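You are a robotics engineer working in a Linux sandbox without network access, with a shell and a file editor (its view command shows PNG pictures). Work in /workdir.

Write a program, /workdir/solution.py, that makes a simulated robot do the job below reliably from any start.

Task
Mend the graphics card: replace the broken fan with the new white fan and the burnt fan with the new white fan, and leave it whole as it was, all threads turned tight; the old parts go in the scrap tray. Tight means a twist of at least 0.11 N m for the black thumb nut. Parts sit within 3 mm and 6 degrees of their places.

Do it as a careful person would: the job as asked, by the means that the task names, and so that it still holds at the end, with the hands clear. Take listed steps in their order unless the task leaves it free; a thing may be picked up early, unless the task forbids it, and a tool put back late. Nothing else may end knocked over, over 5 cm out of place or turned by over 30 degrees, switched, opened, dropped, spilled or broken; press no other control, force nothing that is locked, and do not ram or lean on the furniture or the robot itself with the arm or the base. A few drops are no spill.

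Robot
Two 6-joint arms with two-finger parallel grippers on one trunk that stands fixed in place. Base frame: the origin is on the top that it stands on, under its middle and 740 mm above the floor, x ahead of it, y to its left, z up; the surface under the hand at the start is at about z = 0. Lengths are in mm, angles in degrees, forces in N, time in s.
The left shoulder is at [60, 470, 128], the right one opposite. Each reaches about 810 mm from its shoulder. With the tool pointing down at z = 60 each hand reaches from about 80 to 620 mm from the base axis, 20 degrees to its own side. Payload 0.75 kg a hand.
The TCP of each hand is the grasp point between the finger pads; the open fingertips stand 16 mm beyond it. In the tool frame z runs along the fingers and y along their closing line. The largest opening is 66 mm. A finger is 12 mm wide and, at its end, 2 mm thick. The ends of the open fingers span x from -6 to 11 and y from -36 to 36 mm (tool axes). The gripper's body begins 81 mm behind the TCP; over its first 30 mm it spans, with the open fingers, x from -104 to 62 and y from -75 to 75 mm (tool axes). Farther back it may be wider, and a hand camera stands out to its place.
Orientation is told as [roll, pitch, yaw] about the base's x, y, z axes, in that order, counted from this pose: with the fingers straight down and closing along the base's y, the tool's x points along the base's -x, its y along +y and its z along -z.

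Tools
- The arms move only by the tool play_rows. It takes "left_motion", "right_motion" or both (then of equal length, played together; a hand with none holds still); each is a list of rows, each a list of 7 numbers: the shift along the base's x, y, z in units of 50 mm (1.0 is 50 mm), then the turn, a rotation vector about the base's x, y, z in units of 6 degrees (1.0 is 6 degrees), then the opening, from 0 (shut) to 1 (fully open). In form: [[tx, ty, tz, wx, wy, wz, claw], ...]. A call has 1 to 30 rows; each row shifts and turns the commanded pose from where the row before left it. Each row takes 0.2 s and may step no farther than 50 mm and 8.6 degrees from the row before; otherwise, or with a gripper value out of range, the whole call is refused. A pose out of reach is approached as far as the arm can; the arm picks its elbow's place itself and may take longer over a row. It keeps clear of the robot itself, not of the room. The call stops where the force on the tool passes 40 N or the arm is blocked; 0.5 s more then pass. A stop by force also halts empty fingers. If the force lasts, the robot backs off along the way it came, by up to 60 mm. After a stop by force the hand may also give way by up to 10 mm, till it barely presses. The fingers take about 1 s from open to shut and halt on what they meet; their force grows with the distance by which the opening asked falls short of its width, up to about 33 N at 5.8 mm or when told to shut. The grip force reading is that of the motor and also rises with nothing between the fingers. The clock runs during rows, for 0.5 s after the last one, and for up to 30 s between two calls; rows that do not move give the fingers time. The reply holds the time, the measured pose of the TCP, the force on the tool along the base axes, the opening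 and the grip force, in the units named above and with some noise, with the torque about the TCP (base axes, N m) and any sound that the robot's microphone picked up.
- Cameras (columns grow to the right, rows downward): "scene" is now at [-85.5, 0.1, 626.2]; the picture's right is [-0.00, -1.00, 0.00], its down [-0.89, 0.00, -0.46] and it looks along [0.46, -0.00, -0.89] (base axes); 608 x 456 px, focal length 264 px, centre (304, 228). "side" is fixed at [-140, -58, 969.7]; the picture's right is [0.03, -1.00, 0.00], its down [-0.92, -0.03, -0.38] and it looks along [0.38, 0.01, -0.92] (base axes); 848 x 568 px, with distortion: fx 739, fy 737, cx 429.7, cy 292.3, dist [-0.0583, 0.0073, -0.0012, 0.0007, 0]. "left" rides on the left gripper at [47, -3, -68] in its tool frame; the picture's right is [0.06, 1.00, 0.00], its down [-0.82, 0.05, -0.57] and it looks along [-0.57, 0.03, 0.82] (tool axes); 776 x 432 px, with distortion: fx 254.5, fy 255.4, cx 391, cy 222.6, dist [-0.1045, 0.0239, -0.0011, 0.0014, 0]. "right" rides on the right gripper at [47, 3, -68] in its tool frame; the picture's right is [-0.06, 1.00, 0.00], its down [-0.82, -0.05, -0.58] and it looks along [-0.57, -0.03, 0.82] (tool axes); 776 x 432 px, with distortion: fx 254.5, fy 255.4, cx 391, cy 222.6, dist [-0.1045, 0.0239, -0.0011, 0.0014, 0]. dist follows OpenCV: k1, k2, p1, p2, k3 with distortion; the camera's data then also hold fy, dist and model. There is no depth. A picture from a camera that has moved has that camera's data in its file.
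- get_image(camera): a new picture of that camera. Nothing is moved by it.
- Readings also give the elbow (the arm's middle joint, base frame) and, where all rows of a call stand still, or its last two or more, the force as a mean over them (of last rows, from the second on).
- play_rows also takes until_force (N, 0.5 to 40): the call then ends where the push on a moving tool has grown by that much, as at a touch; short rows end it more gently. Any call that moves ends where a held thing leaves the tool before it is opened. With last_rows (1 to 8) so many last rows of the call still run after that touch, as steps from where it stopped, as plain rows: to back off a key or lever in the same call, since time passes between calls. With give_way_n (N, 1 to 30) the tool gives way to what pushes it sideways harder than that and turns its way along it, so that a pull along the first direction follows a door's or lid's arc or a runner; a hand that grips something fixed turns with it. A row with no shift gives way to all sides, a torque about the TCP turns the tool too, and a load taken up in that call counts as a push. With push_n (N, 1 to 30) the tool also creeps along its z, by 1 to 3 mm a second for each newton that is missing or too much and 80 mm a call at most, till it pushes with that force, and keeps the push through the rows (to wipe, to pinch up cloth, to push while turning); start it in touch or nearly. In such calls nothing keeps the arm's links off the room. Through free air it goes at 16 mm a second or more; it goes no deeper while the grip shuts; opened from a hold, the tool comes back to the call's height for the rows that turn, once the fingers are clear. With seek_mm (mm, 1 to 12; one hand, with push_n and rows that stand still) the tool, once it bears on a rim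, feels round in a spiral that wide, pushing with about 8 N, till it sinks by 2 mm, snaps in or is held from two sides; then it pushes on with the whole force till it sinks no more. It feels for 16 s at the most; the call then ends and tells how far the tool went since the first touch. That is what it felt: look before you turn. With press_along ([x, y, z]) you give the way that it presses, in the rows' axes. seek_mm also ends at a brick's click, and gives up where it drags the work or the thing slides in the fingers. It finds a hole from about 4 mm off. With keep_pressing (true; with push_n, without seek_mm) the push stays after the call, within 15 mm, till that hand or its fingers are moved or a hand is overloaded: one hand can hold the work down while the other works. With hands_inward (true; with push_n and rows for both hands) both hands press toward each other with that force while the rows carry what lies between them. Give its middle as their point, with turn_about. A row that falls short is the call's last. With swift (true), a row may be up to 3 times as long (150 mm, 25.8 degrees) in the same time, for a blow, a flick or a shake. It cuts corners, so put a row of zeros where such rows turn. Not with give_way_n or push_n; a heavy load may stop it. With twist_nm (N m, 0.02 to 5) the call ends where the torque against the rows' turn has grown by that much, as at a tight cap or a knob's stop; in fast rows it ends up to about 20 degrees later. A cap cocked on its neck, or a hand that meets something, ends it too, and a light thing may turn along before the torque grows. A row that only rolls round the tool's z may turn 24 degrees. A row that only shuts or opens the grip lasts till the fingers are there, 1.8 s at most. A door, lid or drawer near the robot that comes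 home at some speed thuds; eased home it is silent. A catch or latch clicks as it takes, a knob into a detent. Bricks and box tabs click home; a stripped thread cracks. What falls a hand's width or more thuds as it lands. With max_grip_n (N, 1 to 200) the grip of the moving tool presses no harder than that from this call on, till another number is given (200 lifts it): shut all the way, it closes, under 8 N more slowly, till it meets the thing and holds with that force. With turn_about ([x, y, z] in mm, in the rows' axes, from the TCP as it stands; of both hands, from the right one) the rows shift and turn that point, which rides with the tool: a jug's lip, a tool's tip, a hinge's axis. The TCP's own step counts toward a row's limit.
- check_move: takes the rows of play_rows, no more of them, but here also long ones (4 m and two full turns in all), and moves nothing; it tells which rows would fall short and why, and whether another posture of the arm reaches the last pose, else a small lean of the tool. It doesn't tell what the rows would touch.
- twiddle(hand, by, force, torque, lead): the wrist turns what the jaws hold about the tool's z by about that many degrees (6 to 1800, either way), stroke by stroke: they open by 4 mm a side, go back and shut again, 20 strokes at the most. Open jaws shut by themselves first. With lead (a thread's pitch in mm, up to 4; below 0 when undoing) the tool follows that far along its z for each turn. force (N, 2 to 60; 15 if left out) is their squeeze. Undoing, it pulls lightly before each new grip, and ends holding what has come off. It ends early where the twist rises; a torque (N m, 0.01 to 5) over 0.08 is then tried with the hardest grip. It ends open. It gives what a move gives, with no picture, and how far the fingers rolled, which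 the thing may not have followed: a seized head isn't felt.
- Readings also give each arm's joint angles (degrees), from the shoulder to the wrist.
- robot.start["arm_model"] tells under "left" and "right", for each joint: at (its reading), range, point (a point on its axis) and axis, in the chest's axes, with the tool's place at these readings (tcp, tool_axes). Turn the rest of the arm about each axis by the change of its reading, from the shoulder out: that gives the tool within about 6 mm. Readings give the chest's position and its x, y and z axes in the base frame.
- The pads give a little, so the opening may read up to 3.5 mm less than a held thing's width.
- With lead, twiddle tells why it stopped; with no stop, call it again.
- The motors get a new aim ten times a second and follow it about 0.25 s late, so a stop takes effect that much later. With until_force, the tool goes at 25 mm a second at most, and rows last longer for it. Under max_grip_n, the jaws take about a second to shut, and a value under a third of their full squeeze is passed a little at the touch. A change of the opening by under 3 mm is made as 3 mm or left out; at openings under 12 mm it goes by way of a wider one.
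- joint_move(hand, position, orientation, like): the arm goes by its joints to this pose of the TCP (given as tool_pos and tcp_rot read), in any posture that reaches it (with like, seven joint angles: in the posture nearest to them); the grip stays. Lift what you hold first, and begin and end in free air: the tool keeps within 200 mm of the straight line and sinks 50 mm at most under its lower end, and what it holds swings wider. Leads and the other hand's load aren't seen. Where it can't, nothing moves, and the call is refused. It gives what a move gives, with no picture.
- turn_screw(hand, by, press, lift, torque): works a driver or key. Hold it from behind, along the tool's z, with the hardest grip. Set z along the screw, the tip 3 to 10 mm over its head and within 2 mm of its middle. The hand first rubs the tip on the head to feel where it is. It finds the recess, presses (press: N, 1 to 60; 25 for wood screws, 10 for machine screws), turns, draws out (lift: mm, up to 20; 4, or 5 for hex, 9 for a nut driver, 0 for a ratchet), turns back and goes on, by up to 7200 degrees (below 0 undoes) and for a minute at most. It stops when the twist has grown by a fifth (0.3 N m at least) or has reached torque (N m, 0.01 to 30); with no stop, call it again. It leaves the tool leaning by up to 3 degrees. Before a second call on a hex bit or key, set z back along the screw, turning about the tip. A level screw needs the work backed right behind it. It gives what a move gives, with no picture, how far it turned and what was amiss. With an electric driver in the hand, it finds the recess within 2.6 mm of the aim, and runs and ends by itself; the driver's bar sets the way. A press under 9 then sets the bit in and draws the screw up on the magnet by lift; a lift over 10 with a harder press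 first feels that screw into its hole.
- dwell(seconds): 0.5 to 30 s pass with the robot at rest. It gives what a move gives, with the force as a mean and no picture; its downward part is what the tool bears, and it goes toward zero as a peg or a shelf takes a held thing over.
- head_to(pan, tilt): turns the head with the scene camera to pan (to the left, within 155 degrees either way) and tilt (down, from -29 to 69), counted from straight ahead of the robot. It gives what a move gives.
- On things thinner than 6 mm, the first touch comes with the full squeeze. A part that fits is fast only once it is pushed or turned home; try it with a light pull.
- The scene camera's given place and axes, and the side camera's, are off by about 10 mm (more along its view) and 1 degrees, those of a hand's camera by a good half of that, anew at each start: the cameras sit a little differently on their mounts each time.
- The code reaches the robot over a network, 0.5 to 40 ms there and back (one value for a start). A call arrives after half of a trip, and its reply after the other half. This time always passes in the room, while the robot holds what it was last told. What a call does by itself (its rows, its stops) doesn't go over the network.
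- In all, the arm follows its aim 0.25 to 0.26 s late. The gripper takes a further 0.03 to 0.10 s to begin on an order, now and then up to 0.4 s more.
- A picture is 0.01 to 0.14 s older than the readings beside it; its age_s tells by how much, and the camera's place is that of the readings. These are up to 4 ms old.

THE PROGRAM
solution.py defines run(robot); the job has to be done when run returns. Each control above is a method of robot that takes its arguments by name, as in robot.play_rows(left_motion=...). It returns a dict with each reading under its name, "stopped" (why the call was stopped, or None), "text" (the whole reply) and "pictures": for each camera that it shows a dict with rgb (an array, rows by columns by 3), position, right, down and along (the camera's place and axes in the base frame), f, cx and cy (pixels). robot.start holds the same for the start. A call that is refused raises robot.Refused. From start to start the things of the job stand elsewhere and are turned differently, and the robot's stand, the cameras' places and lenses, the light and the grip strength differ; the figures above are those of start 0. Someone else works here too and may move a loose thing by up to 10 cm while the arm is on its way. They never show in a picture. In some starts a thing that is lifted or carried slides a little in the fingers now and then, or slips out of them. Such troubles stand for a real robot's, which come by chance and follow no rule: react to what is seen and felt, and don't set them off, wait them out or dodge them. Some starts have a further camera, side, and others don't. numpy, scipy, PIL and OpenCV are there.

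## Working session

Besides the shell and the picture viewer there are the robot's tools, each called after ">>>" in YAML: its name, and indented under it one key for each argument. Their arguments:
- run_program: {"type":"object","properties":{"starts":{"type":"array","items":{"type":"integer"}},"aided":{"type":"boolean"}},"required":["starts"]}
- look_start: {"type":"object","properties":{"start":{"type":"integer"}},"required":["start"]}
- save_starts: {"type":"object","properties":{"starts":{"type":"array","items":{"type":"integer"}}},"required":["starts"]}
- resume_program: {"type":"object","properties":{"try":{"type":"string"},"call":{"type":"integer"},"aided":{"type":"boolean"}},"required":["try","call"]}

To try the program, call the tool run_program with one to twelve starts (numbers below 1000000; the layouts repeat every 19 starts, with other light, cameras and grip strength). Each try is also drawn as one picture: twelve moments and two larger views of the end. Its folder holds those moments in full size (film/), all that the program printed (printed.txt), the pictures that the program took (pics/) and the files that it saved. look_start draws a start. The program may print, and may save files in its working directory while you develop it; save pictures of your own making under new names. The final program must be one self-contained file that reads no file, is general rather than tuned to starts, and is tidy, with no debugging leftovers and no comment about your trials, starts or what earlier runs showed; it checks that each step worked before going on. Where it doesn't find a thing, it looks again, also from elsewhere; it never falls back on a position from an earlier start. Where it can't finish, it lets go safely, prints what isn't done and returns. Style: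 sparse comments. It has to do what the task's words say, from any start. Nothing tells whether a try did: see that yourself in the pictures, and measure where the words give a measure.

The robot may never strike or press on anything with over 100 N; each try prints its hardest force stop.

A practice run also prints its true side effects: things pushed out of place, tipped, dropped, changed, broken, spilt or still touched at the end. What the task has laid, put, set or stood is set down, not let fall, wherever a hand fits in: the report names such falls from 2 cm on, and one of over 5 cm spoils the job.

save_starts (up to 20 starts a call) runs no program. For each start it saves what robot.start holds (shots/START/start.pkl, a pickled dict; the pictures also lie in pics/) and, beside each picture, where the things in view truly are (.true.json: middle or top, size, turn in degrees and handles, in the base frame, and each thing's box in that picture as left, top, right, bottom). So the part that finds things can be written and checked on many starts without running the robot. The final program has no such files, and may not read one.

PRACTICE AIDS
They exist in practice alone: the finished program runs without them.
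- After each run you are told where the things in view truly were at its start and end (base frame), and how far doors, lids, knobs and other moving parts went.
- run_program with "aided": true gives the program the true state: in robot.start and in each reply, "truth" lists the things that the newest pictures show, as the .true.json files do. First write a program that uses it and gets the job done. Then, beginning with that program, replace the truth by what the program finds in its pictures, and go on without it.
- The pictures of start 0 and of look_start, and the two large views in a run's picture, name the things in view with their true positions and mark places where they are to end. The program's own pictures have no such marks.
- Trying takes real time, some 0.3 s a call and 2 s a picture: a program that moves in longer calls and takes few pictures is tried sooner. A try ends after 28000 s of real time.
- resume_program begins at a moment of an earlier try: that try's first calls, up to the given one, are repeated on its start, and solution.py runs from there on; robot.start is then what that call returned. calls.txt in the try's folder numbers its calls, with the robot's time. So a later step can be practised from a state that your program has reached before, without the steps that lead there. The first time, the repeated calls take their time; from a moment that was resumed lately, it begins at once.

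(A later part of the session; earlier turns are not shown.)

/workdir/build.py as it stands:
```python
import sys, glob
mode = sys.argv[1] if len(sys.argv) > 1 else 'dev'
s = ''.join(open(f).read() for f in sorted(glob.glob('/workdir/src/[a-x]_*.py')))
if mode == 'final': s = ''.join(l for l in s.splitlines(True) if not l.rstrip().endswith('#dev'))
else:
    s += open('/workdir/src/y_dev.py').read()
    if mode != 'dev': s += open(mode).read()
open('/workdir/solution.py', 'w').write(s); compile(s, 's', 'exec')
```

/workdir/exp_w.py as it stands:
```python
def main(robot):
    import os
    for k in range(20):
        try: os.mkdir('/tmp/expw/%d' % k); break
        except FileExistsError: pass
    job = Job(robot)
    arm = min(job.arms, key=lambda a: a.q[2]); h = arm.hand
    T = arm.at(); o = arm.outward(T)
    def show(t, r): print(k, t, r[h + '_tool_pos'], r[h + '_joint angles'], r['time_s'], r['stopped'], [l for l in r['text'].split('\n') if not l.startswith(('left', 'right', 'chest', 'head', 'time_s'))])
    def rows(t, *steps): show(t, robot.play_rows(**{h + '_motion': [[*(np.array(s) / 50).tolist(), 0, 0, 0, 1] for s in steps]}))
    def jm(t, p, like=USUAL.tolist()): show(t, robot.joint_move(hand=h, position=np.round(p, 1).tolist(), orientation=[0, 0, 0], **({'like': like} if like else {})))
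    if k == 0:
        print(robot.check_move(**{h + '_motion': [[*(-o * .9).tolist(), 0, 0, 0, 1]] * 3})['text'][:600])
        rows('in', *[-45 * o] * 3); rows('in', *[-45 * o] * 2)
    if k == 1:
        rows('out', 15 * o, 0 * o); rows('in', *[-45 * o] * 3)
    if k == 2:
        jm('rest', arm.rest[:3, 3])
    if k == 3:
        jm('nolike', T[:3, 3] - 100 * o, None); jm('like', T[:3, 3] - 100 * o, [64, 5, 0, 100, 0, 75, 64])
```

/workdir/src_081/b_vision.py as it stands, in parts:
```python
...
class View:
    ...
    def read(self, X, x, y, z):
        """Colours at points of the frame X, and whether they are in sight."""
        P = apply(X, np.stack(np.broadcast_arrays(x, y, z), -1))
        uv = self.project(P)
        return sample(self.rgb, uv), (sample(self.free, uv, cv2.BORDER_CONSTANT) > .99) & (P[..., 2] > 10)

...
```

```bash
cd /workdir && cat src/e_job.py | head -420
```

```text
# ---------------------------------------------------------------- the job

class Job:
    def __init__(self, robot):
        self.robot = robot
        self.arms = [Arm(robot, 'left'), Arm(robot, 'right')]
        self.card, self.tray = Card(), Tray('scrap tray')
        self.old, self.new, self.spots, self.taken = {}, {}, {}, []
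        self.card_from_head, self.clear, self.free_end, self.failures = None, None, 1, 0

    # Moving about

    def park(self, arm):
        arm.travel(arm.rest)
        arm.busy = False

    def use(self, arm):
        for other in self.arms:
            if other.busy and other is not arm:
                self.park(other)
            other.busy = other is arm
        return arm

    def other(self, arm):
        return self.arms[arm is self.arms[0]]

    def nearest(self, T):
        return min(self.arms, key=lambda arm: np.linalg.norm(T[:3, 3] - arm.shoulder))

    def home_of(self, part):
        return level(self.card.T) @ part.home

    def place_of(self, thing):
        return self.home_of(thing) if thing.seated else thing.T if slant(thing.T) > 5 else level(thing.T)

    def near_end(self, arm):
        return -np.sign(arm.outward(self.card.T) @ self.card.T[:3, 0])

    # Finding things

    def overview(self, turn=0):
        """A picture of the bench from the head, which looks from elsewhere at each turn."""
        self.use(None)
        if turn % 4 == 3 and 'side' in self.robot.start['pictures']:
            return View(self.robot.get_image(camera='side')['pictures']['side'])
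        self.robot.head_to(pan=(0, 20, -20, 0)[turn % 4], tilt=(63, 60, 60, 68)[turn % 4])
        picture = self.robot.get_image(camera='scene')['pictures']['scene']
        dev_picture(None, picture)  #dev
        return View(picture)

    def others(self, thing):
        return [other for other in (self.tray, *self.card.parts) if other is not thing and (other.seated or other.T is not None)]

    def lookalikes(self, thing):
        """Where things are known to be that could be taken for this one."""
        if thing is self.card:
            return []
        kinds = (Tray, Shroud) if isinstance(thing, (Tray, Shroud)) else type(thing)
        return [self.place_of(other) for other in self.others(thing) if isinstance(other, kinds)]

    def candidates(self, thing, view, camera, centre, span):
        """Places that look like the thing from afar, the likeliest first."""
        step = max(1.5, min(4, thing.size[1] / 10))
        found = match(view, inv(camera) @ centre, thing.far, span, thing.turns(50), step)
        dev('   candidates', thing.name, [(round(float(s), 2), (centre @ D)[:2, 3].round().tolist()) for s, D in found[:5]])  #dev
        found = [(score - apart(D, np.eye(4)) / 1500, centre @ D) for score, D in found if score > thing.likeness]
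        return [T for _, T in sorted(found, key=lambda item: -item[0])
                if -120 < T[0, 3] < 420 and not printed(view, inv(camera) @ T)
                and all(apart(T, other) > 1.6 * thing.size[1] for other in self.lookalikes(thing))]

    def guesses(self, arm, thing, known):
        """Places to try for a thing: where it was, what the raised hand and the head make out, then all round."""
        yield known
        centre, turn = level(known), self.failures
        self.use(arm).travel(down([*centre[:2, 3], 250], arm.bearing(centre) + 15 * turn * arm.clockwise))
        yield from self.candidates(thing, arm.picture(), arm.at() @ arm.mount, centre, 130)[:1]
        view = self.overview(turn)
        yield from self.candidates(thing, view, view.T, centre, 130 + 70 * (turn + 1) * thing.fallen)[:2 + turn // 2]
        for k in range(1, 10 if thing.fallen else 3):
            T = spiral(k + turn / 8, 55 if thing.fallen else 12) @ centre
            if np.hypot(*T[:2, 3]) > 130 and T[0, 3] < max(centre[0, 3], self.card.T[0, 3]) + 50:
                yield T

    def sight(self, arm, thing, stand, opening=None, close=False):
        """Takes the hand to a stand, given in the thing's frame, till it sees the thing from there."""
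        def unclaimed(T):
            if isinstance(thing, Nut):
                over_card = box(*apply(inv(self.card.T), T[:3, 3])[:2], 110, 30) < 0
                return over_card == (T[2, 3] > 35) and all(apart(T, other) > 16 for other in self.lookalikes(thing))
            return all(apart(T, other) > 25 or T[2, 3] > other[2, 3] + 9 for other in self.lookalikes(thing))

        known = thing.T
        try:
            for thing.T in [known] if close else self.guesses(arm, thing, known):
                for _ in range(3):
                    self.use(arm).travel(level(thing.T) @ stand, opening)
                    if not arm.look(thing, 12 if close else 40, unclaimed):
                        break
                    if apart(arm.at(), level(thing.T) @ stand) < 15:
                        known = thing.T
                        return
                arm.subject = None
            raise Trouble(f'the {thing.name} is not to be seen')
        finally:
            thing.T = known

    def sight_card(self, arm, x, z=135.):
        """Looks at the card along its length, with the place x in the clear part of the picture."""
        yaw, arm.offsets = arm.handy_yaw(self.card.T, 180), arm.card_offsets
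        self.sight(arm, self.card, flat(x, 0, 0, yaw) @ down([12, 0, z]), None if arm.held else 1)
        arm.card_offsets = arm.offsets

    def sight_home(self, arm, part):
        for share, z in ((.2, 150), (.72, 115)):
            self.sight_card(arm, share * part.home[0, 3], z)

    def sight_tray(self, arm):
        over = level(self.tray.T) @ flat(0, 0, 0, arm.handy_yaw(self.tray.T, 180))
        back = .5 * max(0, arm.stretch(over @ down([0, 0, 150])) - REACH)
        self.sight(arm, self.tray, inv(level(self.tray.T)) @ over @ down([-back, 0, 150]), 1)

    # Getting ready

    def wake(self, arm):
        arm.unwind(up(flat(*-30 * arm.outward(arm.at())) @ arm.at(), 20))
        self.park(arm)
        for yaw in (30, -30, 60):
            if arm.calibrate():
                return
            arm.roll(yaw)
        raise Trouble('the fingers are not to be seen')

    def survey(self):
        for turn in range(4):
            view = self.overview(turn)
            for thing in (self.card, self.tray):
                thing.T = next(iter(self.candidates(thing, view, view.T, flat(200, 0, 0, -90), 560)), None)
                if thing.T is None:
                    break
            else:
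                self.card_from_head = self.card.T
                return
        raise Trouble('the card and the scrap tray are not to be seen')

    def study_card(self):
        """Views from several places tell each arm's joint offsets; the hubs' colours tell the bad fans."""
        hubs = dict.fromkeys(self.card.fans, 0)
        for arm in sorted(self.arms, key=lambda arm: arm is self.nearest(self.home_of(self.card.nuts[0]))):
            for x, z in ((20, 200), (-30, 135), (90, 135), (50, 130)):
                self.sight_card(arm, x * self.near_end(arm), z)
            for fan in hubs:
                hubs[fan] += hub_colour(arm.view, arm.seen(self.home_of(fan)))
        burnt = min(hubs, key=lambda fan: hubs[fan].sum())
        broken = min(set(hubs) - {burnt}, key=lambda fan: blueness(hubs[fan]))
        dev('   hubs', list(hubs.values()), broken.home[0, 3], burnt.home[0, 3])  #dev
        self.old, self.free_end = {'broken': broken, 'burnt': burnt}, np.sign((broken.home - burnt.home)[0, 3])
        for kind, fan in self.old.items():
            fan.name, fan.scrap = f'{kind} fan', True
            self.new[kind] = Fan('new fan', fan.home, seated=False)
        self.card.fans += self.new.values()

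    def room_for(self, part):
        """How far each point of the bench is from other things and from the places kept for them."""
        points, clear = np.stack([*BENCH, 0 * BENCH[0]], -1), self.clear.copy()
        for thing, T in self.taken + [(other, self.place_of(other)) for other in self.others(part)]:
            clear &= box(*np.moveaxis(apply(inv(level(T)), points)[..., :2], -1, 0), *thing.size[:2]) > 0
        return 4 * ndimage.distance_transform_edt(np.pad(clear, 1))[1:-1, 1:-1]

    def spot_for(self, part, arm):
        """A clear place on the bench within the arm's easy reach, kept for the part."""
        if (part, arm) in self.spots:
            return self.spots[part, arm]
        (x, y), source, room = BENCH, self.place_of(part), self.room_for(part)
        reach = x - arm.shoulder[0] + 1j * (y - arm.shoulder[1])
        awkward = np.max([0 * x, 220 - abs(reach), abs(reach) - 470, 150 - np.hypot(x, y), x - self.card.T[0, 3]], 0)
        cost = awkward + np.hypot(x - source[0, 3], y - source[1, 3]) / 25
        options = []
        for yaw in range(-90, 90, 10):
            along = rot([0, 0, yaw])[:2, 0] * (part.size[0] - part.size[1]) / 4
            margin = np.min([ndimage.shift(room, s * along, order=1) for s in np.linspace(-1, 1, 7)], 0) - part.size[1]
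            merit = np.minimum(margin, 45) - 200 * (margin < 14) - cost - abs(wrap(yaw - np.angle(reach, True), 180)) / 30
            i = np.unravel_index(merit.argmax(), merit.shape)
            options.append((merit[i], margin[i], flat(x[i], y[i], 0, yaw)))
        _, margin, spot = max(options, key=lambda option: option[0])
        dev('   spot', part.name, arm.hand, round(margin), spot[:2, 3], round(heading(spot)))  #dev
        if margin < 14:
            raise Trouble(f'there is no room for the {part.name}')
        self.taken.append((part, spot))
        return self.spots.setdefault((part, arm), spot)

    def arm_for(self, part):
        """The arm nearer to a part's home; in a close case, the one that had the part before."""
        part.arm = min(self.arms, key=lambda arm: arm.stretch(self.home_of(part) @ down([0, 0, 0])) - 30 * (arm is part.arm))
        return part.arm

    def make_room(self):
        view = self.overview(self.failures)
        rgb, seen = view.read(inv(view.T) @ flat(*(self.card_from_head - self.card.T)[:2, 3]), *BENCH, 0)
        blue = blueness(cv2.GaussianBlur(rgb, (0, 0), .7))
        self.clear, self.spots, self.taken = seen & (blue > .4 * np.percentile(blue, 70)), {}, [(self.card, self.card.T)]
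        for part in (self.card.shroud, *self.card.nuts):
            self.spot_for(part, self.arm_for(part))

    # Picking up and setting down

    def turned_for(self, arm, part, grip, target):
        """The like turn of the target at which the fingers close across it, with the wrist least twisted."""
        yaw = round(heading(grip) / part.like_turn) * part.like_turn
        return target @ flat(0, 0, 0, arm.handy_yaw(target, 180 if part.period else 1) - yaw)

    def blocked(self, part, tool):
        """How many points of the open hand would run into something else."""
        half = min(33, (part.width + part.room) / 2)
        points = apply(tool, [[x, side * y, z] for side in (-1, 1) for xs, y, z in (
            ((-5, 3, 11), half + 3, TIP), ((-5, 11), half - 4, TIP), ((-12, 15), half + 14, -15), ((-20, 18), half + 24, -36),
            ((-104, -20, 62), 75, -81), ((-104, 62), 25, -81)) for x in xs])

        def inside(T, half_x, half_y, top):
            x, y, z = apply(inv(T), points).T
            return (box(x, y, half_x, half_y) < 0) & (z < top)

        hit = points[:, 2] < -1
        for size in ((145, 60, 10), (135, 27, 26), (110, 32, SEAT_Z)):
            hit |= inside(self.card.T, *size)
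        for other in self.others(part):
            hollow = inside(self.tray.T, 76, 46, 28) & (other is self.tray)
            hit |= inside(self.place_of(other), *other.size) & ~hollow
        return hit.sum()

    def hindrance(self, part, tool):
        failed = sum(apart(tool, T) < 10 and abs(wrap(heading(tool) - heading(T), 180)) < 20 for T in part.failed_grips)
        return 100 * self.blocked(part, tool) + 120 * failed

    def plan(self, part, source, target, arms, same_way=False):
        """The cost, the arm and the grip that best suit both the part's place and its target."""
        options = []
        places = itertools.product(part.shifts, (0, 3)) if part.fallen else [(0, 0)]
        for arm, yaw, (shift, rise) in itertools.product(arms, range(0, 360, part.like_turn), places):
            goal = self.turned_for(arm, part, part.grip(yaw), target)
            for pitch in range(-39, 40, 3):
                grip = part.grip(yaw, pitch, shift, rise)
                twisted = abs(wrap(heading(source @ grip) - arm.bearing(source)))
                cost = (abs(pitch) + slant(source @ grip)) / 2 + twisted / 10 + 20 * max(0, twisted - 168)
                cost += 5 * sum(max(0, arm.stretch(up(T @ grip, 12)) - REACH) for T in (source, goal))
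                cost += abs(shift) / 3 + 5 * rise + 50 * (same_way and not np.allclose(goal, target))
                options.append((cost, arm, grip, goal))
        best = np.inf, None, None
        for cost, arm, grip, goal in sorted(options, key=lambda option: option[0]):
            if cost < best[0] and (cost := cost + self.hindrance(part, source @ grip)) < best[0]:
                cost += arm.strain(source @ grip) + arm.strain(goal @ grip)
                best = min(best, (cost, arm, grip), key=lambda option: option[0])
        dev('   plan', round(best[0]), best[1].hand, 'yaw', round(heading(best[2])), 'pitch', round(slant(best[2])), best[2][:2, 3].round())  #dev
        return best

    def come_over(self, arm, part):
        if part.seated:
            return self.sight_card(arm, np.clip(part.home[0, 3], -72, 72) if self.card.covered else 0)
        yaw = arm.handy_yaw(part.T, part.period or 1)
        self.sight(arm, part, flat(0, 0, 0, yaw) @ down([10, 0, 115 + 20 * part.fallen]), 1)
        if part in self.card.nuts and apart(part.T, self.home_of(part)) < 5:
            part.seated, part.fallen = True, False
            raise Trouble('the thumb nut is on its stud')
        if part in self.new.values() and not part.fallen:
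            turns = [part.T @ flat(0, 0, 0, angle) for angle in (0, 90, 180, -90)]
            part.T, arm.subject = min(turns, key=lambda T: abs(blade_phase(arm.view, arm.seen(T)))), None

    def enclose(self, arm, part, place, grip):
        """Brings the open fingers round a part, along its own vertical."""
        hover, goal = part.size[2] - part.grip_z + 6, place @ grip
        if slant(place):
            arm.settle(place @ up(grip, hover), side=1, height=2)
            arm.move(goal, step=4)
        else:
            arm.settle(arm.above(goal, hover), side=1, height=2)
            if arm.sink(hover) < .6:
                raise Trouble(f'the fingers meet something beside the {part.name}')
        arm.settle(goal)

    def take(self, arm, part, grip):
        stand, opening = up(grip, part.size[2] - part.grip_z + 18), min(1, (part.width + part.room) / 66)
        if part.seated:
            self.sight(arm, self.card, part.home @ stand, opening, close=True)
            part.T = self.home_of(part)
        else:
            part.failed_grips.append(self.place_of(part) @ grip)
            self.sight(arm, part, inv(level(part.T)) @ self.place_of(part) @ stand, opening, close=True)
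        self.enclose(arm, part, self.place_of(part), grip)
        arm.grasp(part, grip)
        if not arm.lift(20):
            arm.release(part.room)
            part.lose(part.T)
            raise Trouble(f'the {part.name} is stuck')

    def holder(self, part):
        return next((self.use(arm) for arm in self.arms if arm.held is part), None)

    def draw_clear(self, arm, shroud):
        """Shut fingers in one of its holes draw the shroud to where it can be gripped."""
        place, options = self.place_of(shroud), []
        for x, y in ((0, 30), (0, -30), (60, 0), (-60, 0), (50, 25), (50, -25), (-50, 25), (-50, -25)):
            goal = level(shroud.T) @ flat(x, y, -shroud.T[2, 3])
            outline = apply(inv(self.card.T) @ goal, [[x, y, 0] for x in range(-108, 109, 27) for y in (-27, 27)])
            overlap = np.maximum(0, -box(*outline.T[:2], *self.card.size[:2])).sum()
            options.append((self.plan(shroud, goal, goal, [arm])[0] + 3 * overlap + np.hypot(x, y) / 10, goal))
        goal = min(options, key=lambda option: option[0])[1]
        way = (goal - place)[:3, 3] * [1, 1, 0]
        pull = flat(*way * (1 + 17 / np.linalg.norm(way)))
        hooks = [flat(*apply(place, [x, 0, 2]), heading(place) + yaw) @ shroud.grip(0) for x in SEATS for yaw in (0, 180)]
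        hook = min(hooks, key=lambda T: 3 * (arm.cramp(T) + arm.cramp(pull @ T)) + max(0, arm.stretch(T) - REACH)
                   + apart(T, place) / 4 + abs(wrap(heading(T) - arm.bearing(T))) / 10)
        dev('   draw', way, diff(inv(place) @ hook))  #dev
        arm.travel(up(hook, 25), opening=0)
        arm.settle(hook, side=3, height=1.5, tilt=3, yaw=5)
        arm.move(up(pull @ hook, -hook[2, 3] + TIP + 4), step=8)
        shroud.lose(goal)
        arm.subject = None
        arm.lift(30)

    def turn_over(self, giver):
        """The hands meet level above the bench, where the other one takes the part by its top."""
        part, taker = giver.held, self.other(giver)
        side, had = np.sign(giver.shoulder[1]), inv(giver.hold)
        yaw = round(heading(had) / part.like_turn) * part.like_turn
        giver.travel(giver.beside_middle())
        giver.inspect()
        giver.swing(down(MEETING, -90 * side, -90) @ inv(part.grip(yaw)) @ inv(giver.hold))
        part.T, part.overturned = giver.carried() @ twist([0, 0, part.size[2], 180, 0, 0]), False
        crossed = part is not self.card.shroud
        facing_it = down(MEETING, 90 * side, -90) @ flat(0, 0, 0, 90 * side * crossed)
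        along = had[0, 3] - np.copysign(35, had[0, 3])
        grip = min((flat(along * (not crossed), 0) @ part.grip(yaw) for yaw in range(0, 360, part.like_turn)),
                   key=lambda grip: np.linalg.norm(diff(part.T @ grip, facing_it)[3:]))
        taker.busy, taker.subject = True, None
        try:
            taker.travel(taker.beside_middle(), opening=min(1, (part.width + part.room) / 66))
            for back in (60, 30):
                taker.swing(part.T @ up(grip, back))
                if not taker.look(part, 0 if back > 30 else 12):
                    raise Trouble(f'the other hand does not see the {part.name}')
                if part.overturned:
                    return giver
            self.enclose(taker, part, part.T, grip)
            taker.grasp(part, grip)
        finally:
            if not taker.held:
                part.overturned = not part.overturned
                self.use(giver)
        giver.held = None
        giver.grip(1)
        return self.use(taker)

    def tipping_place(self, arm, nut):
        """A clear place over which the hand can lean both ways."""
        def tools(T):
            return [T @ nut.grip(0, pitch) @ flat(0, 0, -back) for pitch in nut.leans for back in (0, 45)]

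        (x, y), room, options = BENCH[:, ::6, ::6], self.room_for(nut)[::6, ::6], []
        usable = (room > 20) & (np.hypot(x, y) > 155) & (abs(np.hypot(x - arm.shoulder[0], y - arm.shoulder[1]) - 380) < 180)
        for (x, y, room), yaw in itertools.product(np.c_[x[usable], y[usable], room[usable]], (-115, -90, -65, 65, 90, 115)):
            T = flat(x, y, 0, arm.bearing(flat(x, y)) + yaw)
            beyond = [max(arm.stretch(tool) - REACH, apply(tool, [0, 0, -HAND])[0] - self.card.T[0, 3]) for tool in tools(T)]
            cost = apart(T, nut.T) / 10 - min(room, 60) + 5 * max(0, *beyond, self.arm_for(nut).stretch(T @ nut.grip(0)) - REACH)
            options.append((cost + sum(100 * self.blocked(nut, tool) + 3 * arm.cramp(tool) for tool in tools(T)), T))
        if not options:
            raise Trouble('there is no room for the thumb nut')
        options = sorted(options, key=lambda option: option[0])[:60]
        dev('   tipping', len(options), [(round(c), round(sum(map(arm.strain, tools(T)[::2]))), T[:2, 3].tolist(), round(heading(T))) for c, T in options[:3]])  #dev
        return min(options, key=lambda option: option[0] + sum(map(arm.strain, tools(option[1])[::2])))[1]

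    def examine(self, arm, nut, place):
        """From above it shows whether the nut lies or stands, and from the side on which end."""
        for pitch, faces in ((20, nut.faces), (-30, (0, 1))):
            nut.lose(nut.T)
            arm.travel(up(place @ nut.grip(0, pitch) @ flat(0, 0, -55), 10), opening=1)
            arm.subject = None
            if not arm.look(nut, 0, may_lie=faces):
                raise Trouble('the thumb nut is not to be seen')
            if nut.lying:
                break

    def stand_up(self, arm, nut):
        """Tips a fallen nut onto its neck, a quarter turn at a time."""
        place = self.tipping_place(arm, nut)
        T = place @ flat(0, 0, 0, arm.handy_yaw(place @ inv(arm.hold), 180 if nut.lying else 1))
        arm.travel(up(T @ inv(arm.hold), 40))
        for _ in range(5):
            self.lower(arm, T)
            self.examine(arm, nut, place)
            nut.fallen, turn = bool(nut.overturned), wrap(heading(nut.T) - heading(place)) * nut.lying
            if not nut.fallen:
                return
            if abs(wrap(turn, 180)) > 25:
                break
            nut.T, back = flat(*nut.T[:3, 3], heading(place) + turn), int(abs(turn) > 90)
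            self.take(arm, nut, nut.grip(180 * back, nut.leans[back]))
            T = level(nut.T) @ twist([0, 0, 10.5, 0, nut.leans[1] - nut.leans[0], 0]) @ flat(0, 0, -9)
            arm.swing(up(T @ inv(arm.hold), 20))
        raise Trouble('the thumb nut does not stand up')

    def recover(self, part):
        """Lays a fallen part on a clear place, the right way up."""
        arm, nut = self.holder(part), isinstance(part, Nut)
        if not arm:
            def best_of(arms):
                return self.plan(part, self.place_of(part), self.home_of(part) if nut else self.place_of(part), arms)

            arm = self.nearest(part.T)
            self.come_over(arm, part)
            if best_of([arm])[0] > best_of(self.arms)[0] + 15:
                arm = self.other(arm)
                self.come_over(arm, part)
            if best_of([arm])[0] > 100 and part is self.card.shroud:
                self.draw_clear(arm, part)
                self.come_over(arm, part)
            self.take(arm, part, self.plan(part, self.place_of(part), self.spot_for(part, arm), [arm])[2])
        if nut and part.fallen:
            return self.stand_up(arm, part)
        self.set_aside(self.turn_over(arm) if part.overturned else arm)

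    def fetch(self, part, target, arms, same_way=False, sight_target=None):
```

```bash
cd /workdir && cat src/e_job.py | tail -n +421
```

```text
        """Picks a part up unless it is held already; returns the arm that holds it.

        A load blocks the hand's camera, so the target is sighted first and the offsets found there are kept.
        """
        if part.fallen and not part.scrap:
            self.recover(part)
        if self.holder(part):
            return self.holder(part)
        _, arm, _ = self.plan(part, self.place_of(part), target, arms)
        if sight_target:
            sight_target(arm)
        offsets = arm.offsets
        self.come_over(arm, part)
        self.take(arm, part, self.plan(part, self.place_of(part), target, [arm], same_way)[2])
        if sight_target:
            arm.offsets = offsets
        return arm

    def fetch_home(self, part, arms):
        """Returns the arm that holds the part, and the pose to which it has to bring it."""
        arm = self.fetch(part, self.home_of(part), arms, True, lambda arm: self.sight_home(arm, part))
        return arm, self.turned_for(arm, part, inv(arm.hold), self.home_of(part))

    def put(self, arm, target):
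        T = self.turned_for(arm, arm.held, inv(arm.hold), target)
        self.use(arm).travel(up(T @ inv(arm.hold), 40))
        arm.inspect()
        self.lower(arm, T)

    def lower(self, arm, T):
        part = arm.held
        arm.move(arm.above(arm.within_reach(T @ inv(arm.hold)), 10), step=12)
        arm.touch_down(25)
        dev('   put', part.name, diff(arm.carried(), T))  #dev
        if arm.carried()[2, 3] > T[2, 3] + 7 + 9 * part.scrap:
            self.spots.pop((part, arm), None)
            raise Trouble(f'something lies under the {part.name}')
        arm.release(part.room - 4)
        part.T = flat(*part.T[:2, 3], T[2, 3], heading(part.T))
        part.fallen = part.overturned and not part.scrap
        arm.lift(20)

    def set_aside(self, arm):
        self.put(arm, self.spot_for(arm.held, arm))

    def height_over(self, arm, T):
        miss = diff(inv(T) @ arm.carried())
        dev('   over', miss)  #dev
        return miss[2]

    def wiggle_home(self, arm, seat, rim, corner):
        """Lowers a part; where it rests on the rim of its seat it is wiggled, in a widening spiral."""
        k, borne, height = 0, False, rim + 5
        for _ in range(30):
            k += borne
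            aside = flat(*corner * (.8 if height < rim + .7 + 1.3 * borne else -1))
            borne = arm.steer(spiral(k, .5) @ seat @ aside @ inv(arm.hold), 2. * borne)
            height = self.height_over(arm, seat)
            if borne and height < 2.2 or height < -3.5 or k > 9:
                break
        arm.inspect()
        return borne and abs(self.height_over(arm, seat)) < min(3.5, .7 * rim)

    def ease_in(self, arm, seat, rim, tilt=0):
        """With a tilt, one corner goes in first and guides the rest. Further tries aim a little aside."""
        corner = np.sign(arm.outward(seat) @ seat[:3, :2]) * bool(tilt)
        entry = twist([*-corner, rim - 1, -tilt * corner[1], tilt * corner[0], 0])
        arm.travel(up(seat @ entry @ inv(arm.hold), 17))
        arm.inspect()
        for aim in (seat, seat @ flat(*1.2 * corner), spiral(self.failures + 2, .9) @ seat):
            arm.settle(arm.above(aim @ entry @ inv(arm.hold), 5.5), tilt=.6, yaw=.25)
            self.height_over(arm, aim)  #dev
            if self.wiggle_home(arm, aim, rim, corner):
                return
            dev('PRINT on the rim')  #dev
            arm.relax()
            arm.lift(rim + 10)
        raise Trouble(f'the {arm.held.name} does not go into its place')

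    # The nuts

    def on_nut(self, arm, nut):
        return down(apply(self.home_of(nut), [0, 0, 12.5 + TIP]), heading(arm.at()))

    def reach_nut(self, arm, nut, angle):
        self.sight_home(arm, nut)
        arm.move(up(self.on_nut(arm, nut), 20), opening=.45)
        arm.roll_to(angle)
        arm.settle(arm.above(self.on_nut(arm, nut), 12), side=1, height=2)
        arm.sink(12)

    def follow_nut(self, arm, nut):
        """The shut fingers are centred on the nut, which tells where its stud is."""
        across = level(arm.at())[:3, 1]
        miss = (apply(arm.at(), [0, 0, TIP - 3]) - self.home_of(nut)[:3, 3]) @ across
        dev('   follow', round(miss, 2))  #dev
        self.card.T, arm.subject = flat(*.7 * miss * across) @ self.card.T, None

    def pinch_nut(self, arm, nut, angle):
        if not arm.opening:
            self.follow_nut(arm, nut)
            arm.relax()
            arm.grip(.45)
        arm.roll_to(angle)
        arm.settle(self.on_nut(arm, nut))
        arm.grip(0)
        if arm.width < 10:
            nut.lose(self.home_of(nut))
        if abs(arm.width + 1.5 - nut.width) > 2.5:
            raise Trouble('the fingers did not close on the thumb nut')
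        self.follow_nut(arm, nut)

    def comes_off(self, arm):
        """Light pulls, for as long as the nut gives; the camera tells that the card stays behind."""
        low, gap = arm.at()[2, 3], arm.height_above(self.card)
        for _ in range(8):
            share = arm.sink(-min(5.5, .8 * arm.give()))
            dev('   pull', round(share, 2), round(arm.give(), 1), round(arm.borne))  #dev
            if share < .12 or arm.at()[2, 3] > low + 4.5:
                break
        dev('   pulled', round(arm.at()[2, 3] - low, 2), round(arm.height_above(self.card) - gap, 2))  #dev
        if arm.at()[2, 3] > low + 4.5 and arm.height_above(self.card) > gap + 2.2:
            return True
        if arm.at()[2, 3] > low + 1:
            arm.touch_down(12)
        arm.relax()
        return False

    def unscrew(self, arm, nut):
        self.reach_nut(arm, nut, 150)
        for _ in range(14):
            self.pinch_nut(arm, nut, 150)
            hold = inv(arm.at()) @ up(self.home_of(nut), THREAD_Z - NUT_Z - .4)
            if nut.turned > 1200:
                arm.sink(-1)
            arm.roll(-300)
            nut.turned += 300
            if nut.turned > 1900 and self.comes_off(arm):
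                arm.held, arm.hold, nut.seated = nut, pose(DOWN, hold[:3, 3] * [1, 0, 1]), False
                nut.T = arm.carried()
                dev('   off after', nut.turned)  #dev
                return arm.lift(15)
        raise Trouble('the thumb nut does not come off')

    def take_off_nut(self, nut):
        arm = self.arm_for(nut)
        if nut.seated:
            self.unscrew(arm, nut)
        if arm.held or nut.fallen:
            self.recover(nut)

    def start_nut(self, arm, nut):
        """Sets the nut on its stud, feeling for it in a spiral, and gives it its first turn."""
        nut.turned = 0
        self.sight_home(arm, nut)
        start = flat(*apply(self.home_of(nut), [0, 0, THREAD_Z - NUT_Z]), heading(arm.carried()))
        arm.move(up(start @ inv(arm.hold), 14))
        arm.inspect()
        aim, askew = flat(*arm.at()[:2, 0]) @ start, slant(arm.hold) > 5
        for k in range(0 if askew else 12):
            arm.settle(arm.above(spiral(k, .7 + .1 * (self.failures % 3)) @ aim @ inv(arm.hold), 6.5), side=.5, yaw=2)
            self.height_over(arm, start)  #dev
            arm.touch_down(14)
            if self.height_over(arm, start) < 2.8:
                miss = (arm.carried() - start)[:2, 3]
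                arm.roll_to(160)
                if not self.comes_off(arm):
                    self.card.T = flat(*.6 * miss) @ self.card.T
                    arm.held, nut.seated, nut.turned = None, True, 150
                    return
            arm.lift(8)
        self.set_aside(arm)
        raise Trouble('the thumb nut ' + ('sat askew in the fingers' if askew else 'does not take the thread'))

    def tighten(self, arm, nut):
        """Whole strokes at first, then short steps with the twist read after each; the wrist's friction is taken off."""
        twists, firm = [], 0
        for _ in range(12):
            self.pinch_nut(arm, nut, -150)
            stroke, extra = 0, .1 * firm
            while stroke < 285:
                by = 300 if nut.turned < 1400 else 4 if extra > .08 else 10 if nut.turned > 2000 else 20
                arm.roll(by)
                stroke, nut.turned = stroke + by, nut.turned + by
                twists.append(arm.torque)
                extra = arm.torque - min(np.median(twists), .14)
                firm = firm + 1 if extra > .12 else 0
                if extra > .07: dev('   twist', nut.turned, round(extra, 2), round(np.median(twists), 2))  #dev
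                if firm > 4 or firm > 1 and extra > .2:
                    return
        raise Trouble('the thumb nut does not get tight')

    def put_on_nut(self, nut):
        arm = self.arm_for(nut)
        if nut.seated:
            self.reach_nut(arm, nut, -150)
        else:
            nut.fallen |= self.failures == 4
            self.start_nut(self.fetch(nut, self.home_of(nut), [arm]), nut)
        self.tighten(arm, nut)
        arm.relax()
        arm.grip(.45)
        arm.lift(20)

    # The shroud

    def take_off_shroud(self):
        shroud = self.card.shroud
        arm = self.arm_for(shroud)
        if shroud.seated:
            self.fetch(shroud, self.spot_for(shroud, arm), [arm])
        if arm.held or shroud.fallen:
            self.recover(shroud)

    def put_on_shroud(self):
        shroud = self.card.shroud
        arm, seat = self.fetch_home(shroud, self.arms)
        self.ease_in(arm, seat, rim=13)
        arm.release(8)
        shroud.seated = True
        arm.lift(20)

    # The fans

    def in_tray(self, fan):
        x, y, z = apply(inv(self.tray.T), fan.T[:3, 3])
        dev('   in tray', round(x, 1), round(y, 1))  #dev
        return box(x, y, 60, 30) < 0 and z < 20

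    def wedged(self, fan):
        """Whether a fallen fan lies in the tray with no room for the fingers."""
        arm = self.nearest(fan.T)
        self.come_over(arm, fan)
        cost = self.plan(fan, self.place_of(fan), self.place_of(fan), [arm])[0]
        return self.in_tray(fan) and (cost > (15 if fan.fell_from < 50 else 100) or self.failures > 4)

    def bring_low(self, arm, target):
        """As soon as it is clear of the card, the held fan goes on just above the tray's rim."""
        goal = up(self.turned_for(arm, arm.held, inv(arm.hold), target), 40)
        back, entry = (arm.carried() - goal)[:2, 3], goal
        for T in (flat(*s * back) @ goal for s in np.linspace(0, 1, 40)):
            if box(*apply(inv(self.card.T), T[:3, 3])[:2], 110, 32) < 55 or apart(T, goal) > 160:
                break
            entry = T
        arm.travel(entry @ inv(arm.hold))
        arm.inspect()
        arm.move(arm.within_reach(goal @ inv(arm.hold)))

    def scrap_fan(self, kind):
        fan, slot = self.old[kind], flat(38 * self.free_end, 0, 4)
        if self.holder(fan) or not fan.fallen or not self.wedged(fan):
            arm = self.fetch(fan, level(self.tray.T) @ slot, self.arms, sight_target=self.sight_tray)
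            self.bring_low(arm, level(self.tray.T) @ slot)
            self.put(arm, level(self.tray.T) @ slot)
        self.sight_tray(next(arm for arm in self.arms if arm.busy))
        if not self.in_tray(fan):
            fan.lose(fan.T)
            raise Trouble(f'the {fan.name} is not in the scrap tray')
        self.free_end = -np.sign(apply(inv(self.tray.T), fan.T[:3, 3])[0])

    def find_spare(self, fan):
        """Of the spares, the one that lies farthest from the card."""
        left = sum(not spare.handled for spare in self.new.values())
        for turn in range(4):
            view = self.overview(self.failures + turn)
            found = self.candidates(fan, view, view.T, flat(220, 0, 4, -90), 600)
            found = [T for T in found if box(*apply(inv(self.card.T), T[:3, 3])[:2], *self.card.size[:2]) > 15]
            if found:
                return max(found[:left], key=lambda T: apart(T, self.card.T))
        raise Trouble('no new fan is to be seen')

    def check_fan(self, arm, fan):
        x = fan.home[0, 3]
        self.sight_card(arm, x if x * self.near_end(arm) > 0 else x / 3, 125)
        fan.T = seat = self.home_of(fan)
        seen = arm.look(fan, 12)
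        miss = diff(inv(seat) @ fan.T)
        dev('   fan miss', seen, miss)  #dev
        if not seen or np.hypot(*miss[:2]) > 2 or miss[2] > 2.5 or np.linalg.norm(miss[3:]) > 3:
            raise Trouble('the new fan does not lie in its seat')
        fan.home = fan.home @ twist(np.clip(miss, -.5, .5) * [1, 1, 0, 0, 0, 1])

    def fit_fan(self, kind):
        fan = self.new[kind]
        if not fan.handled:
            fan.T = self.find_spare(fan)
        arm, seat = self.fetch_home(fan, self.arms)
        self.ease_in(arm, seat, rim=4, tilt=2)
        arm.release(12)
        fan.fallen = True
        arm.lift(20)
        self.check_fan(arm, fan)
        fan.seated, fan.fallen = True, False

    # The whole job

    def back_off(self, arm, regrip):
        if not arm.held and arm.opening < .1:
            arm.grip(min(1, (arm.width + 14) / 66))
        rise = max(TRAVEL_Z - arm.at()[2, 3], 5)
        arm.move(arm.within_reach(flat(20 * (arm.cramp(arm.at()) > 0), 0, rise) @ arm.at()), step=10)
        if arm.q[4] < 0 and slant(arm.at()) < 55:
            arm.move(arm.within_reach(up(arm.at(), 220 - arm.at()[2, 3])))
            arm.unwind(arm.rest)
        if not arm.in_step:
            arm.sync()
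        if arm.held and regrip:
            self.set_aside(arm)

    def attempt(self, step, *args):
        """Tries a step till it works; after every other failure a held part is set down for a new grip."""
        troubles = Trouble, self.robot.Refused, np.linalg.LinAlgError
        for self.failures in range(8):
            try:
                dev('STEP', step.__name__, *[getattr(a, 'name', a) for a in args if not isinstance(a, Arm)], 't', max(a.r['time_s'] for a in self.arms))  #dev
                dev_state(self, step.__name__, args)  #dev
                step(*args)
                return True
            except troubles as trouble:
                print(f'{step.__name__}: {trouble}')
            for arm in self.arms:
                with contextlib.suppress(*troubles):
                    if arm.busy:
                        self.back_off(arm, regrip=self.failures % 2 == 1)
        return False

    def leave(self):
        for arm in self.arms:
            if arm.held:
                self.set_aside(arm)
        self.use(None)

    def steps(self):
        nuts = list(zip(('first', 'second'), self.card.nuts))
        yield from ((f'get the {arm.hand} arm ready', self.wake, arm) for arm in self.arms)
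        yield 'find the card and the scrap tray', self.survey
        yield 'find the bad fans', self.study_card
        yield 'find room for the parts', self.make_room
        yield from ((f'take off the {which} thumb nut', self.take_off_nut, nut) for which, nut in nuts)
        yield 'take off the shroud', self.take_off_shroud
        for kind in ('broken', 'burnt'):
            yield f'put the {kind} fan in the scrap tray', self.scrap_fan, kind
            yield f'fit a new fan for the {kind} one', self.fit_fan, kind
        yield 'put the shroud back', self.put_on_shroud
        yield from ((f'screw the {which} thumb nut tight', self.put_on_nut, nut) for which, nut in nuts)

    def mend(self):
        steps = list(self.steps())
        steps = dev_skip(self, steps)  #dev
        while steps and self.attempt(*steps[0][1:]):
            steps.pop(0)
        self.attempt(self.leave)
        print('Not done: ' + '; '.join(step[0] for step in steps) if steps else 'The graphics card is mended.')


def run(robot):
    Job(robot).mend()
```

>>> run_program:
  starts: [86]
  aided: true

```text
start 86: the program ran to its end; ended at 3 s after 2 calls; force stops 0; side effects: none; picture: runs/087_start86/film.png
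truly, at the start (base frame, mm): clamped graphics card middle [170.0, 123.0, 36.0], turned -103.0 degrees; white fan middle [254.0, 428.0, 10.0], turned 154.0 degrees; white fan middle [170.0, 123.0, 54.0], turned -103.0 degrees; white fan middle [201.0, 365.0, 10.0], turned -120.0 degrees; red shroud middle [170.0, 123.0, 59.0], turned -103.0 degrees; black thumb nut middle [194.0, 219.0, 72.0], turned -103.0 degrees; black thumb nut middle [147.0, 27.0, 72.0], turned -103.0 degrees; broken fan middle [184.0, 179.0, 54.0], turned -103.0 degrees; burnt fan middle [157.0, 67.0, 54.0], turned -103.0 degrees; vga scrap top [234.0, -152.0, 4.0], turned -57.0 degrees; graphics card leaflet middle [465.0, 155.0, 133.0], turned -83.0 degrees; spares tray middle [222.0, 401.0, 6.0], turned -120.0 degrees; scrap tray middle [234.0, -152.0, 14.0], turned -57.0 degrees
truly, at the end (base frame, mm): clamped graphics card middle [170.0, 123.0, 36.0], turned -103.0 degrees; white fan middle [254.0, 428.0, 10.0], turned 154.0 degrees; white fan middle [170.0, 123.0, 54.0], turned -103.0 degrees; white fan middle [201.0, 365.0, 10.0], turned -120.0 degrees; red shroud middle [170.0, 123.0, 59.0], turned -103.0 degrees; black thumb nut middle [194.0, 219.0, 72.0], turned -103.0 degrees; black thumb nut middle [147.0, 27.0, 72.0], turned -103.0 degrees; broken fan middle [184.0, 179.0, 54.0], turned -103.0 degrees; burnt fan middle [157.0, 67.0, 54.0], turned -103.0 degrees; vga scrap top [234.0, -152.0, 4.0], turned -57.0 degrees; scrap tray middle [234.0, -152.0, 14.0], turned -57.0 degrees; spares tray middle [222.0, 401.0, 6.0], turned -120.0 degrees; graphics card leaflet middle [465.0, 155.0, 133.0], turned -83.0 degrees
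1 out [287.7, 4.0, 223.8] [64.4, 50.4, 0.0, 9.6, -0.1, 120.9, 63.8] 0.8 None []
1 in [283.9, -4.2, 224.7] [64.4, 53.5, 0.0, 3.1, -0.2, 126.3, 63.8] 2.8 stopped in row 3 (right hand): the arm was blocked; the commanded pose is now the measured one ['stops so far: 1', 'stopped in row 3 (right hand): the arm was blocked; the commanded pose is now the measured one']
```

>>> run_program:
  starts: [86]
  aided: true

```text
start 86: the program ran to its end; ended at 3 s after 1 calls; force stops 0; side effects: none; picture: runs/088_start86/film.png
truly, at the start (base frame, mm): clamped graphics card middle [170.0, 123.0, 36.0], turned -103.0 degrees; white fan middle [254.0, 428.0, 10.0], turned 154.0 degrees; white fan middle [170.0, 123.0, 54.0], turned -103.0 degrees; white fan middle [201.0, 365.0, 10.0], turned -120.0 degrees; red shroud middle [170.0, 123.0, 59.0], turned -103.0 degrees; black thumb nut middle [194.0, 219.0, 72.0], turned -103.0 degrees; black thumb nut middle [147.0, 27.0, 72.0], turned -103.0 degrees; broken fan middle [184.0, 179.0, 54.0], turned -103.0 degrees; burnt fan middle [157.0, 67.0, 54.0], turned -103.0 degrees; vga scrap top [234.0, -152.0, 4.0], turned -57.0 degrees; graphics card leaflet middle [465.0, 155.0, 133.0], turned -83.0 degrees; spares tray middle [222.0, 401.0, 6.0], turned -120.0 degrees; scrap tray middle [234.0, -152.0, 14.0], turned -57.0 degrees
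truly, at the end (base frame, mm): clamped graphics card middle [170.0, 123.0, 36.0], turned -103.0 degrees; white fan middle [254.0, 428.0, 10.0], turned 154.0 degrees; white fan middle [170.0, 123.0, 54.0], turned -103.0 degrees; white fan middle [201.0, 365.0, 10.0], turned -120.0 degrees; red shroud middle [170.0, 123.0, 59.0], turned -103.0 degrees; black thumb nut middle [194.0, 219.0, 72.0], turned -103.0 degrees; black thumb nut middle [147.0, 27.0, 72.0], turned -103.0 degrees; broken fan middle [184.0, 179.0, 54.0], turned -103.0 degrees; burnt fan middle [157.0, 67.0, 54.0], turned -103.0 degrees; vga scrap top [234.0, -152.0, 4.0], turned -57.0 degrees; yellow cloth middle [293.0, -487.0, 18.0], its own corners [[178.0, -502.0, 2.0], [280.0, -482.0, 1.0], [345.0, -409.0, 6.0], [255.0, -539.0, 2.0]], 22% lying open; spares tray middle [222.0, 401.0, 6.0], turned -120.0 degrees; graphics card leaflet middle [465.0, 155.0, 133.0], turned -83.0 degrees; scrap tray middle [234.0, -152.0, 14.0], turned -57.0 degrees
2 rest [301.1, -438.1, 236.5] [7.5, -21.3, 0.0, 110.0, 0.1, 92.3, 7.5] 2.7 None []
```

```bash
cd /workdir && head -30 runs/083_start86/calls.txt; head -20 runs/083_start86/printed.txt; head -30 runs/083_start86/dev.txt; cat src/a_geom.py
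```

```text
1 0.9 s joint_move
2 1.6 s joint_move
3 3.1 s play_rows
4 3.1 s get_image
5 4.6 s joint_move
6 5.7 s joint_move
7 9.1 s play_rows
8 9.8 s joint_move
9 10.6 s joint_move
10 11.4 s joint_move
11 12.3 s play_rows
12 12.3 s get_image
13 13.7 s head_to
14 13.7 s get_image
15 18.4 s play_rows
16 18.4 s get_image
17 19.5 s play_rows
18 19.5 s get_image
19 21.0 s play_rows
20 21.0 s get_image
21 22.7 s play_rows
22 22.7 s get_image
23 23.9 s play_rows
24 23.9 s get_image
25 28.1 s play_rows
26 31.6 s play_rows
27 31.6 s get_image
28 33.1 s play_rows
29 33.1 s get_image
30 34.7 s play_rows
wake: the arm falls far short of its aim
The graphics card is mended.
STEP wake t 0.0
   call 0
   mount left [-0.7  -3.99 -1.2   0.42  0.81 -0.26] 1.0
STEP wake t 3.1
   call 4
   FELL SHORT [  -0.1    96.69 -197.98   -0.18  100.27   -0.06]
PRINT wake: the arm falls far short of its aim
STEP wake t 9.8
   call 8
   mount right [ 0.69 -3.18  0.32  0.22  0.23 -0.14] 0.890625
STEP survey t 12.3
   call 12
   candidates graphics card [(0.77, [184.0, 132.0]), (0.33, [728.0, -240.0]), (0.27, [268.0, -144.0]), (0.26, [200.0, -132.0]), (0.21, [456.0, 92.0])]
   candidates scrap tray [(0.89, [260.0, -148.0]), (0.47, [200.0, 108.0]), (0.47, [216.0, 180.0]), (0.23, [752.0, 48.0]), (0.16, [468.0, 24.0])]
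STEP study_card t 12.3
   call 14
   look #3 right graphics card [(0.85, [12.0, -14.0, 0.0, -2.0])] [(119, 1.0, 0.2)] off [ 0.  -0.1 -0.  -0.2  0.5 -0.1] T [ 168.8  121.1   -0.  -103.9    0. ]
   look #4 right graphics card [(0.88, [2.0, -0.0, 0.0, 0.0])] [(136, 1.0, 0.2)] off [ 0.1 -0.2 -0.  -0.4  0.6  0. ] T [ 169.4  120.9   -0.  -104.1    0. ]
   look #5 right graphics card [(0.8, [2.0, 0.0, 0.0, 0.0])] [(90, 1.0, 0.2)] off [ 0.1 -0.3  0.  -0.4  0.7 -0.1] T [ 169.5  120.6   -0.  -103.9    0. ]
   look #6 right graphics card [(0.91, [2.0, 0.0, 0.0, 0.0])] [(193, 1.0, 0.2)] off [ 0.1 -0.4  0.4 -0.4  0.2 -0.3] T [ 169.5  120.4   -0.  -103.8    0. ]
   look #7 right graphics card [(0.91, [0.0, 0.0, 0.0, 0.0])] [(189, 1.0, 0.1)] off [ 0.1 -0.3  0.2 -0.4  0.4 -0.3] T [ 169.8  120.9   -0.  -103.8    0. ]
   look #8 left graphics card [(0.93, [-2.0, 10.0, 0.0, 0.0])] [(167, 0.99, 0.2)] off [-0.2  0.1  0.1  1.6 -0.3 -0. ] T [ 171.3  116.5   -0.  -103.3    0. ]
   look #9 left graphics card [(0.85, [-2.0, -2.0, 0.0, 0.0])] [(114, 1.0, 0.2)] off [-0.3 -0.4  0.5  2.5  0.2 -1.2] T [ 165.2  119.8   -0.  -104.3    0. ]
   look #10 left graphics card [(0.9, [-2.0, 0.0, 0.0, 0.0])] [(195, 1.0, 0.2)] off [-0.3 -0.4  0.5  2.9  0.4 -0.9] T [ 163.3  120.1   -0.  -103.9    0. ]
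   look #11 left graphics card [(0.9, [-2.0, -0.0, -0.0, 0.0])] [(197, 1.0, 0.1)] off [-0.2 -0.5  0.6  3.   0.5 -0.9] T [ 162.1  120.7   -0.  -103.9    0. ]
   hubs [array([401.  , 375.89, 308.87], dtype=float32), array([453.78, 452.36, 438.37], dtype=float32), array([270.26, 208.98, 165.79], dtype=float32)] -58.0 58.0
STEP make_room t 36.0
   call 33
   spot shroud left 45 [ 40. 204.] 80
   spot thumb nut left 40 [-28. 268.] 70
"""Mends the graphics card: nuts and shroud off, two fans swapped, shroud and nuts on again.

Lengths are in mm and angles in degrees. A thing's frame lies in the middle of its underside.
"""
import contextlib
import functools
import itertools

import cv2
import numpy as np
from scipy import linalg, ndimage
from scipy.spatial.transform import Rotation

DOWN = np.diag([-1., 1., -1.])
JOINTS = [0, 1, 3, 4, 5, 6]
WRIST = np.arange(6) > 2
USUAL = np.array([0, 0, 0, 90, 0, 90, 0.])
TIP = 15.
HAND = 200.
REACH = 582.
TRAVEL_Z = 115.
MEETING = (200, 0, 250)
BENCH = np.mgrid[-120:420:4., -560:560:4.]
RED = np.float32([1, -.5, -.5])
SEATS = (-58, 0, 58)
STUDS = (-99, 99)
SEAT_Z, SHROUD_Z, NUT_Z, THREAD_Z = 48., 54., 63., 68.4


class Trouble(Exception):
    """A step did not work out."""


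# ---------------------------------------------------------------- geometry

def rot(vector):
    return Rotation.from_rotvec(np.radians(vector)).as_matrix()


def pose(R, p):
    T = np.eye(4)
    T[:3, :3], T[:3, 3] = R, p
    return T


def inv(T):
    return pose(T[:3, :3].T, -T[:3, :3].T @ T[:3, 3])


def apply(T, points):
    return np.asarray(points, float) @ T[:3, :3].T + T[:3, 3]


def twist(x):
    return pose(rot(x[3:]), x[:3])


def flat(x, y, z=0., yaw=0.):
    return twist([x, y, z, 0, 0, yaw])


def up(T, by):
    return flat(0, 0, by) @ T


def down(p, yaw=0., pitch=0.):
    return pose(rot([0, 0, yaw]) @ rot([0, pitch, 0]) @ DOWN, p)


def diff(A, B=np.eye(4)):
    turn = Rotation.from_matrix(A[:3, :3] @ B[:3, :3].T).as_rotvec()
    return np.r_[A[:3, 3] - B[:3, 3], np.degrees(turn)]


def heading(T):
    return np.degrees(np.arctan2(-T[0, 1], T[1, 1]))


def slant(T):
    return np.degrees(np.arccos(min(1., abs(T[2, 2]))))


def level(T):
    return flat(*T[:3, 3], heading(T))


def apart(A, B):
    return np.hypot(*(A - B)[:2, 3])


def wrap(angle, period=360.):
    return (angle + period / 2) % period - period / 2


def spiral(k, gap):
    return flat(*rot([0, 0, 137 * k])[0] * gap * np.sqrt(k))


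def box(x, y, half_x, half_y):
    """Signed distance from a rectangle."""
    return np.maximum(abs(x) - half_x, abs(y) - half_y)
```

```bash
cd /workdir && python3 - <<'E'
s=open('exp_w.py').read()
s=s[:s.index("    if k == 3:")]+'''    if k == 3:
        for f in (.2, .4, .6, .8, 1):
            jm(f, T[:3, 3] + f * (arm.rest - T)[:3, 3])
    if k == 4:
        jm('up', T[:3, 3] - 80 * o + [0, 0, 60]); jm('side', T[:3, 3] - 80 * o + [-60, 0, 60])
    if k == 5:
        for f in (.5, 1):
            jm(f, T[:3, 3] + f * (arm.rest - T)[:3, 3])
    if k == 6:
        for f in range(5): rows('line', *[(arm.rest - T)[:3, 3] / 10] * 2)
'''
open('exp_w.py','w').write(s)
E
python3 build.py exp_w.py; ls /tmp/expw
```

```text
0
1
2
```

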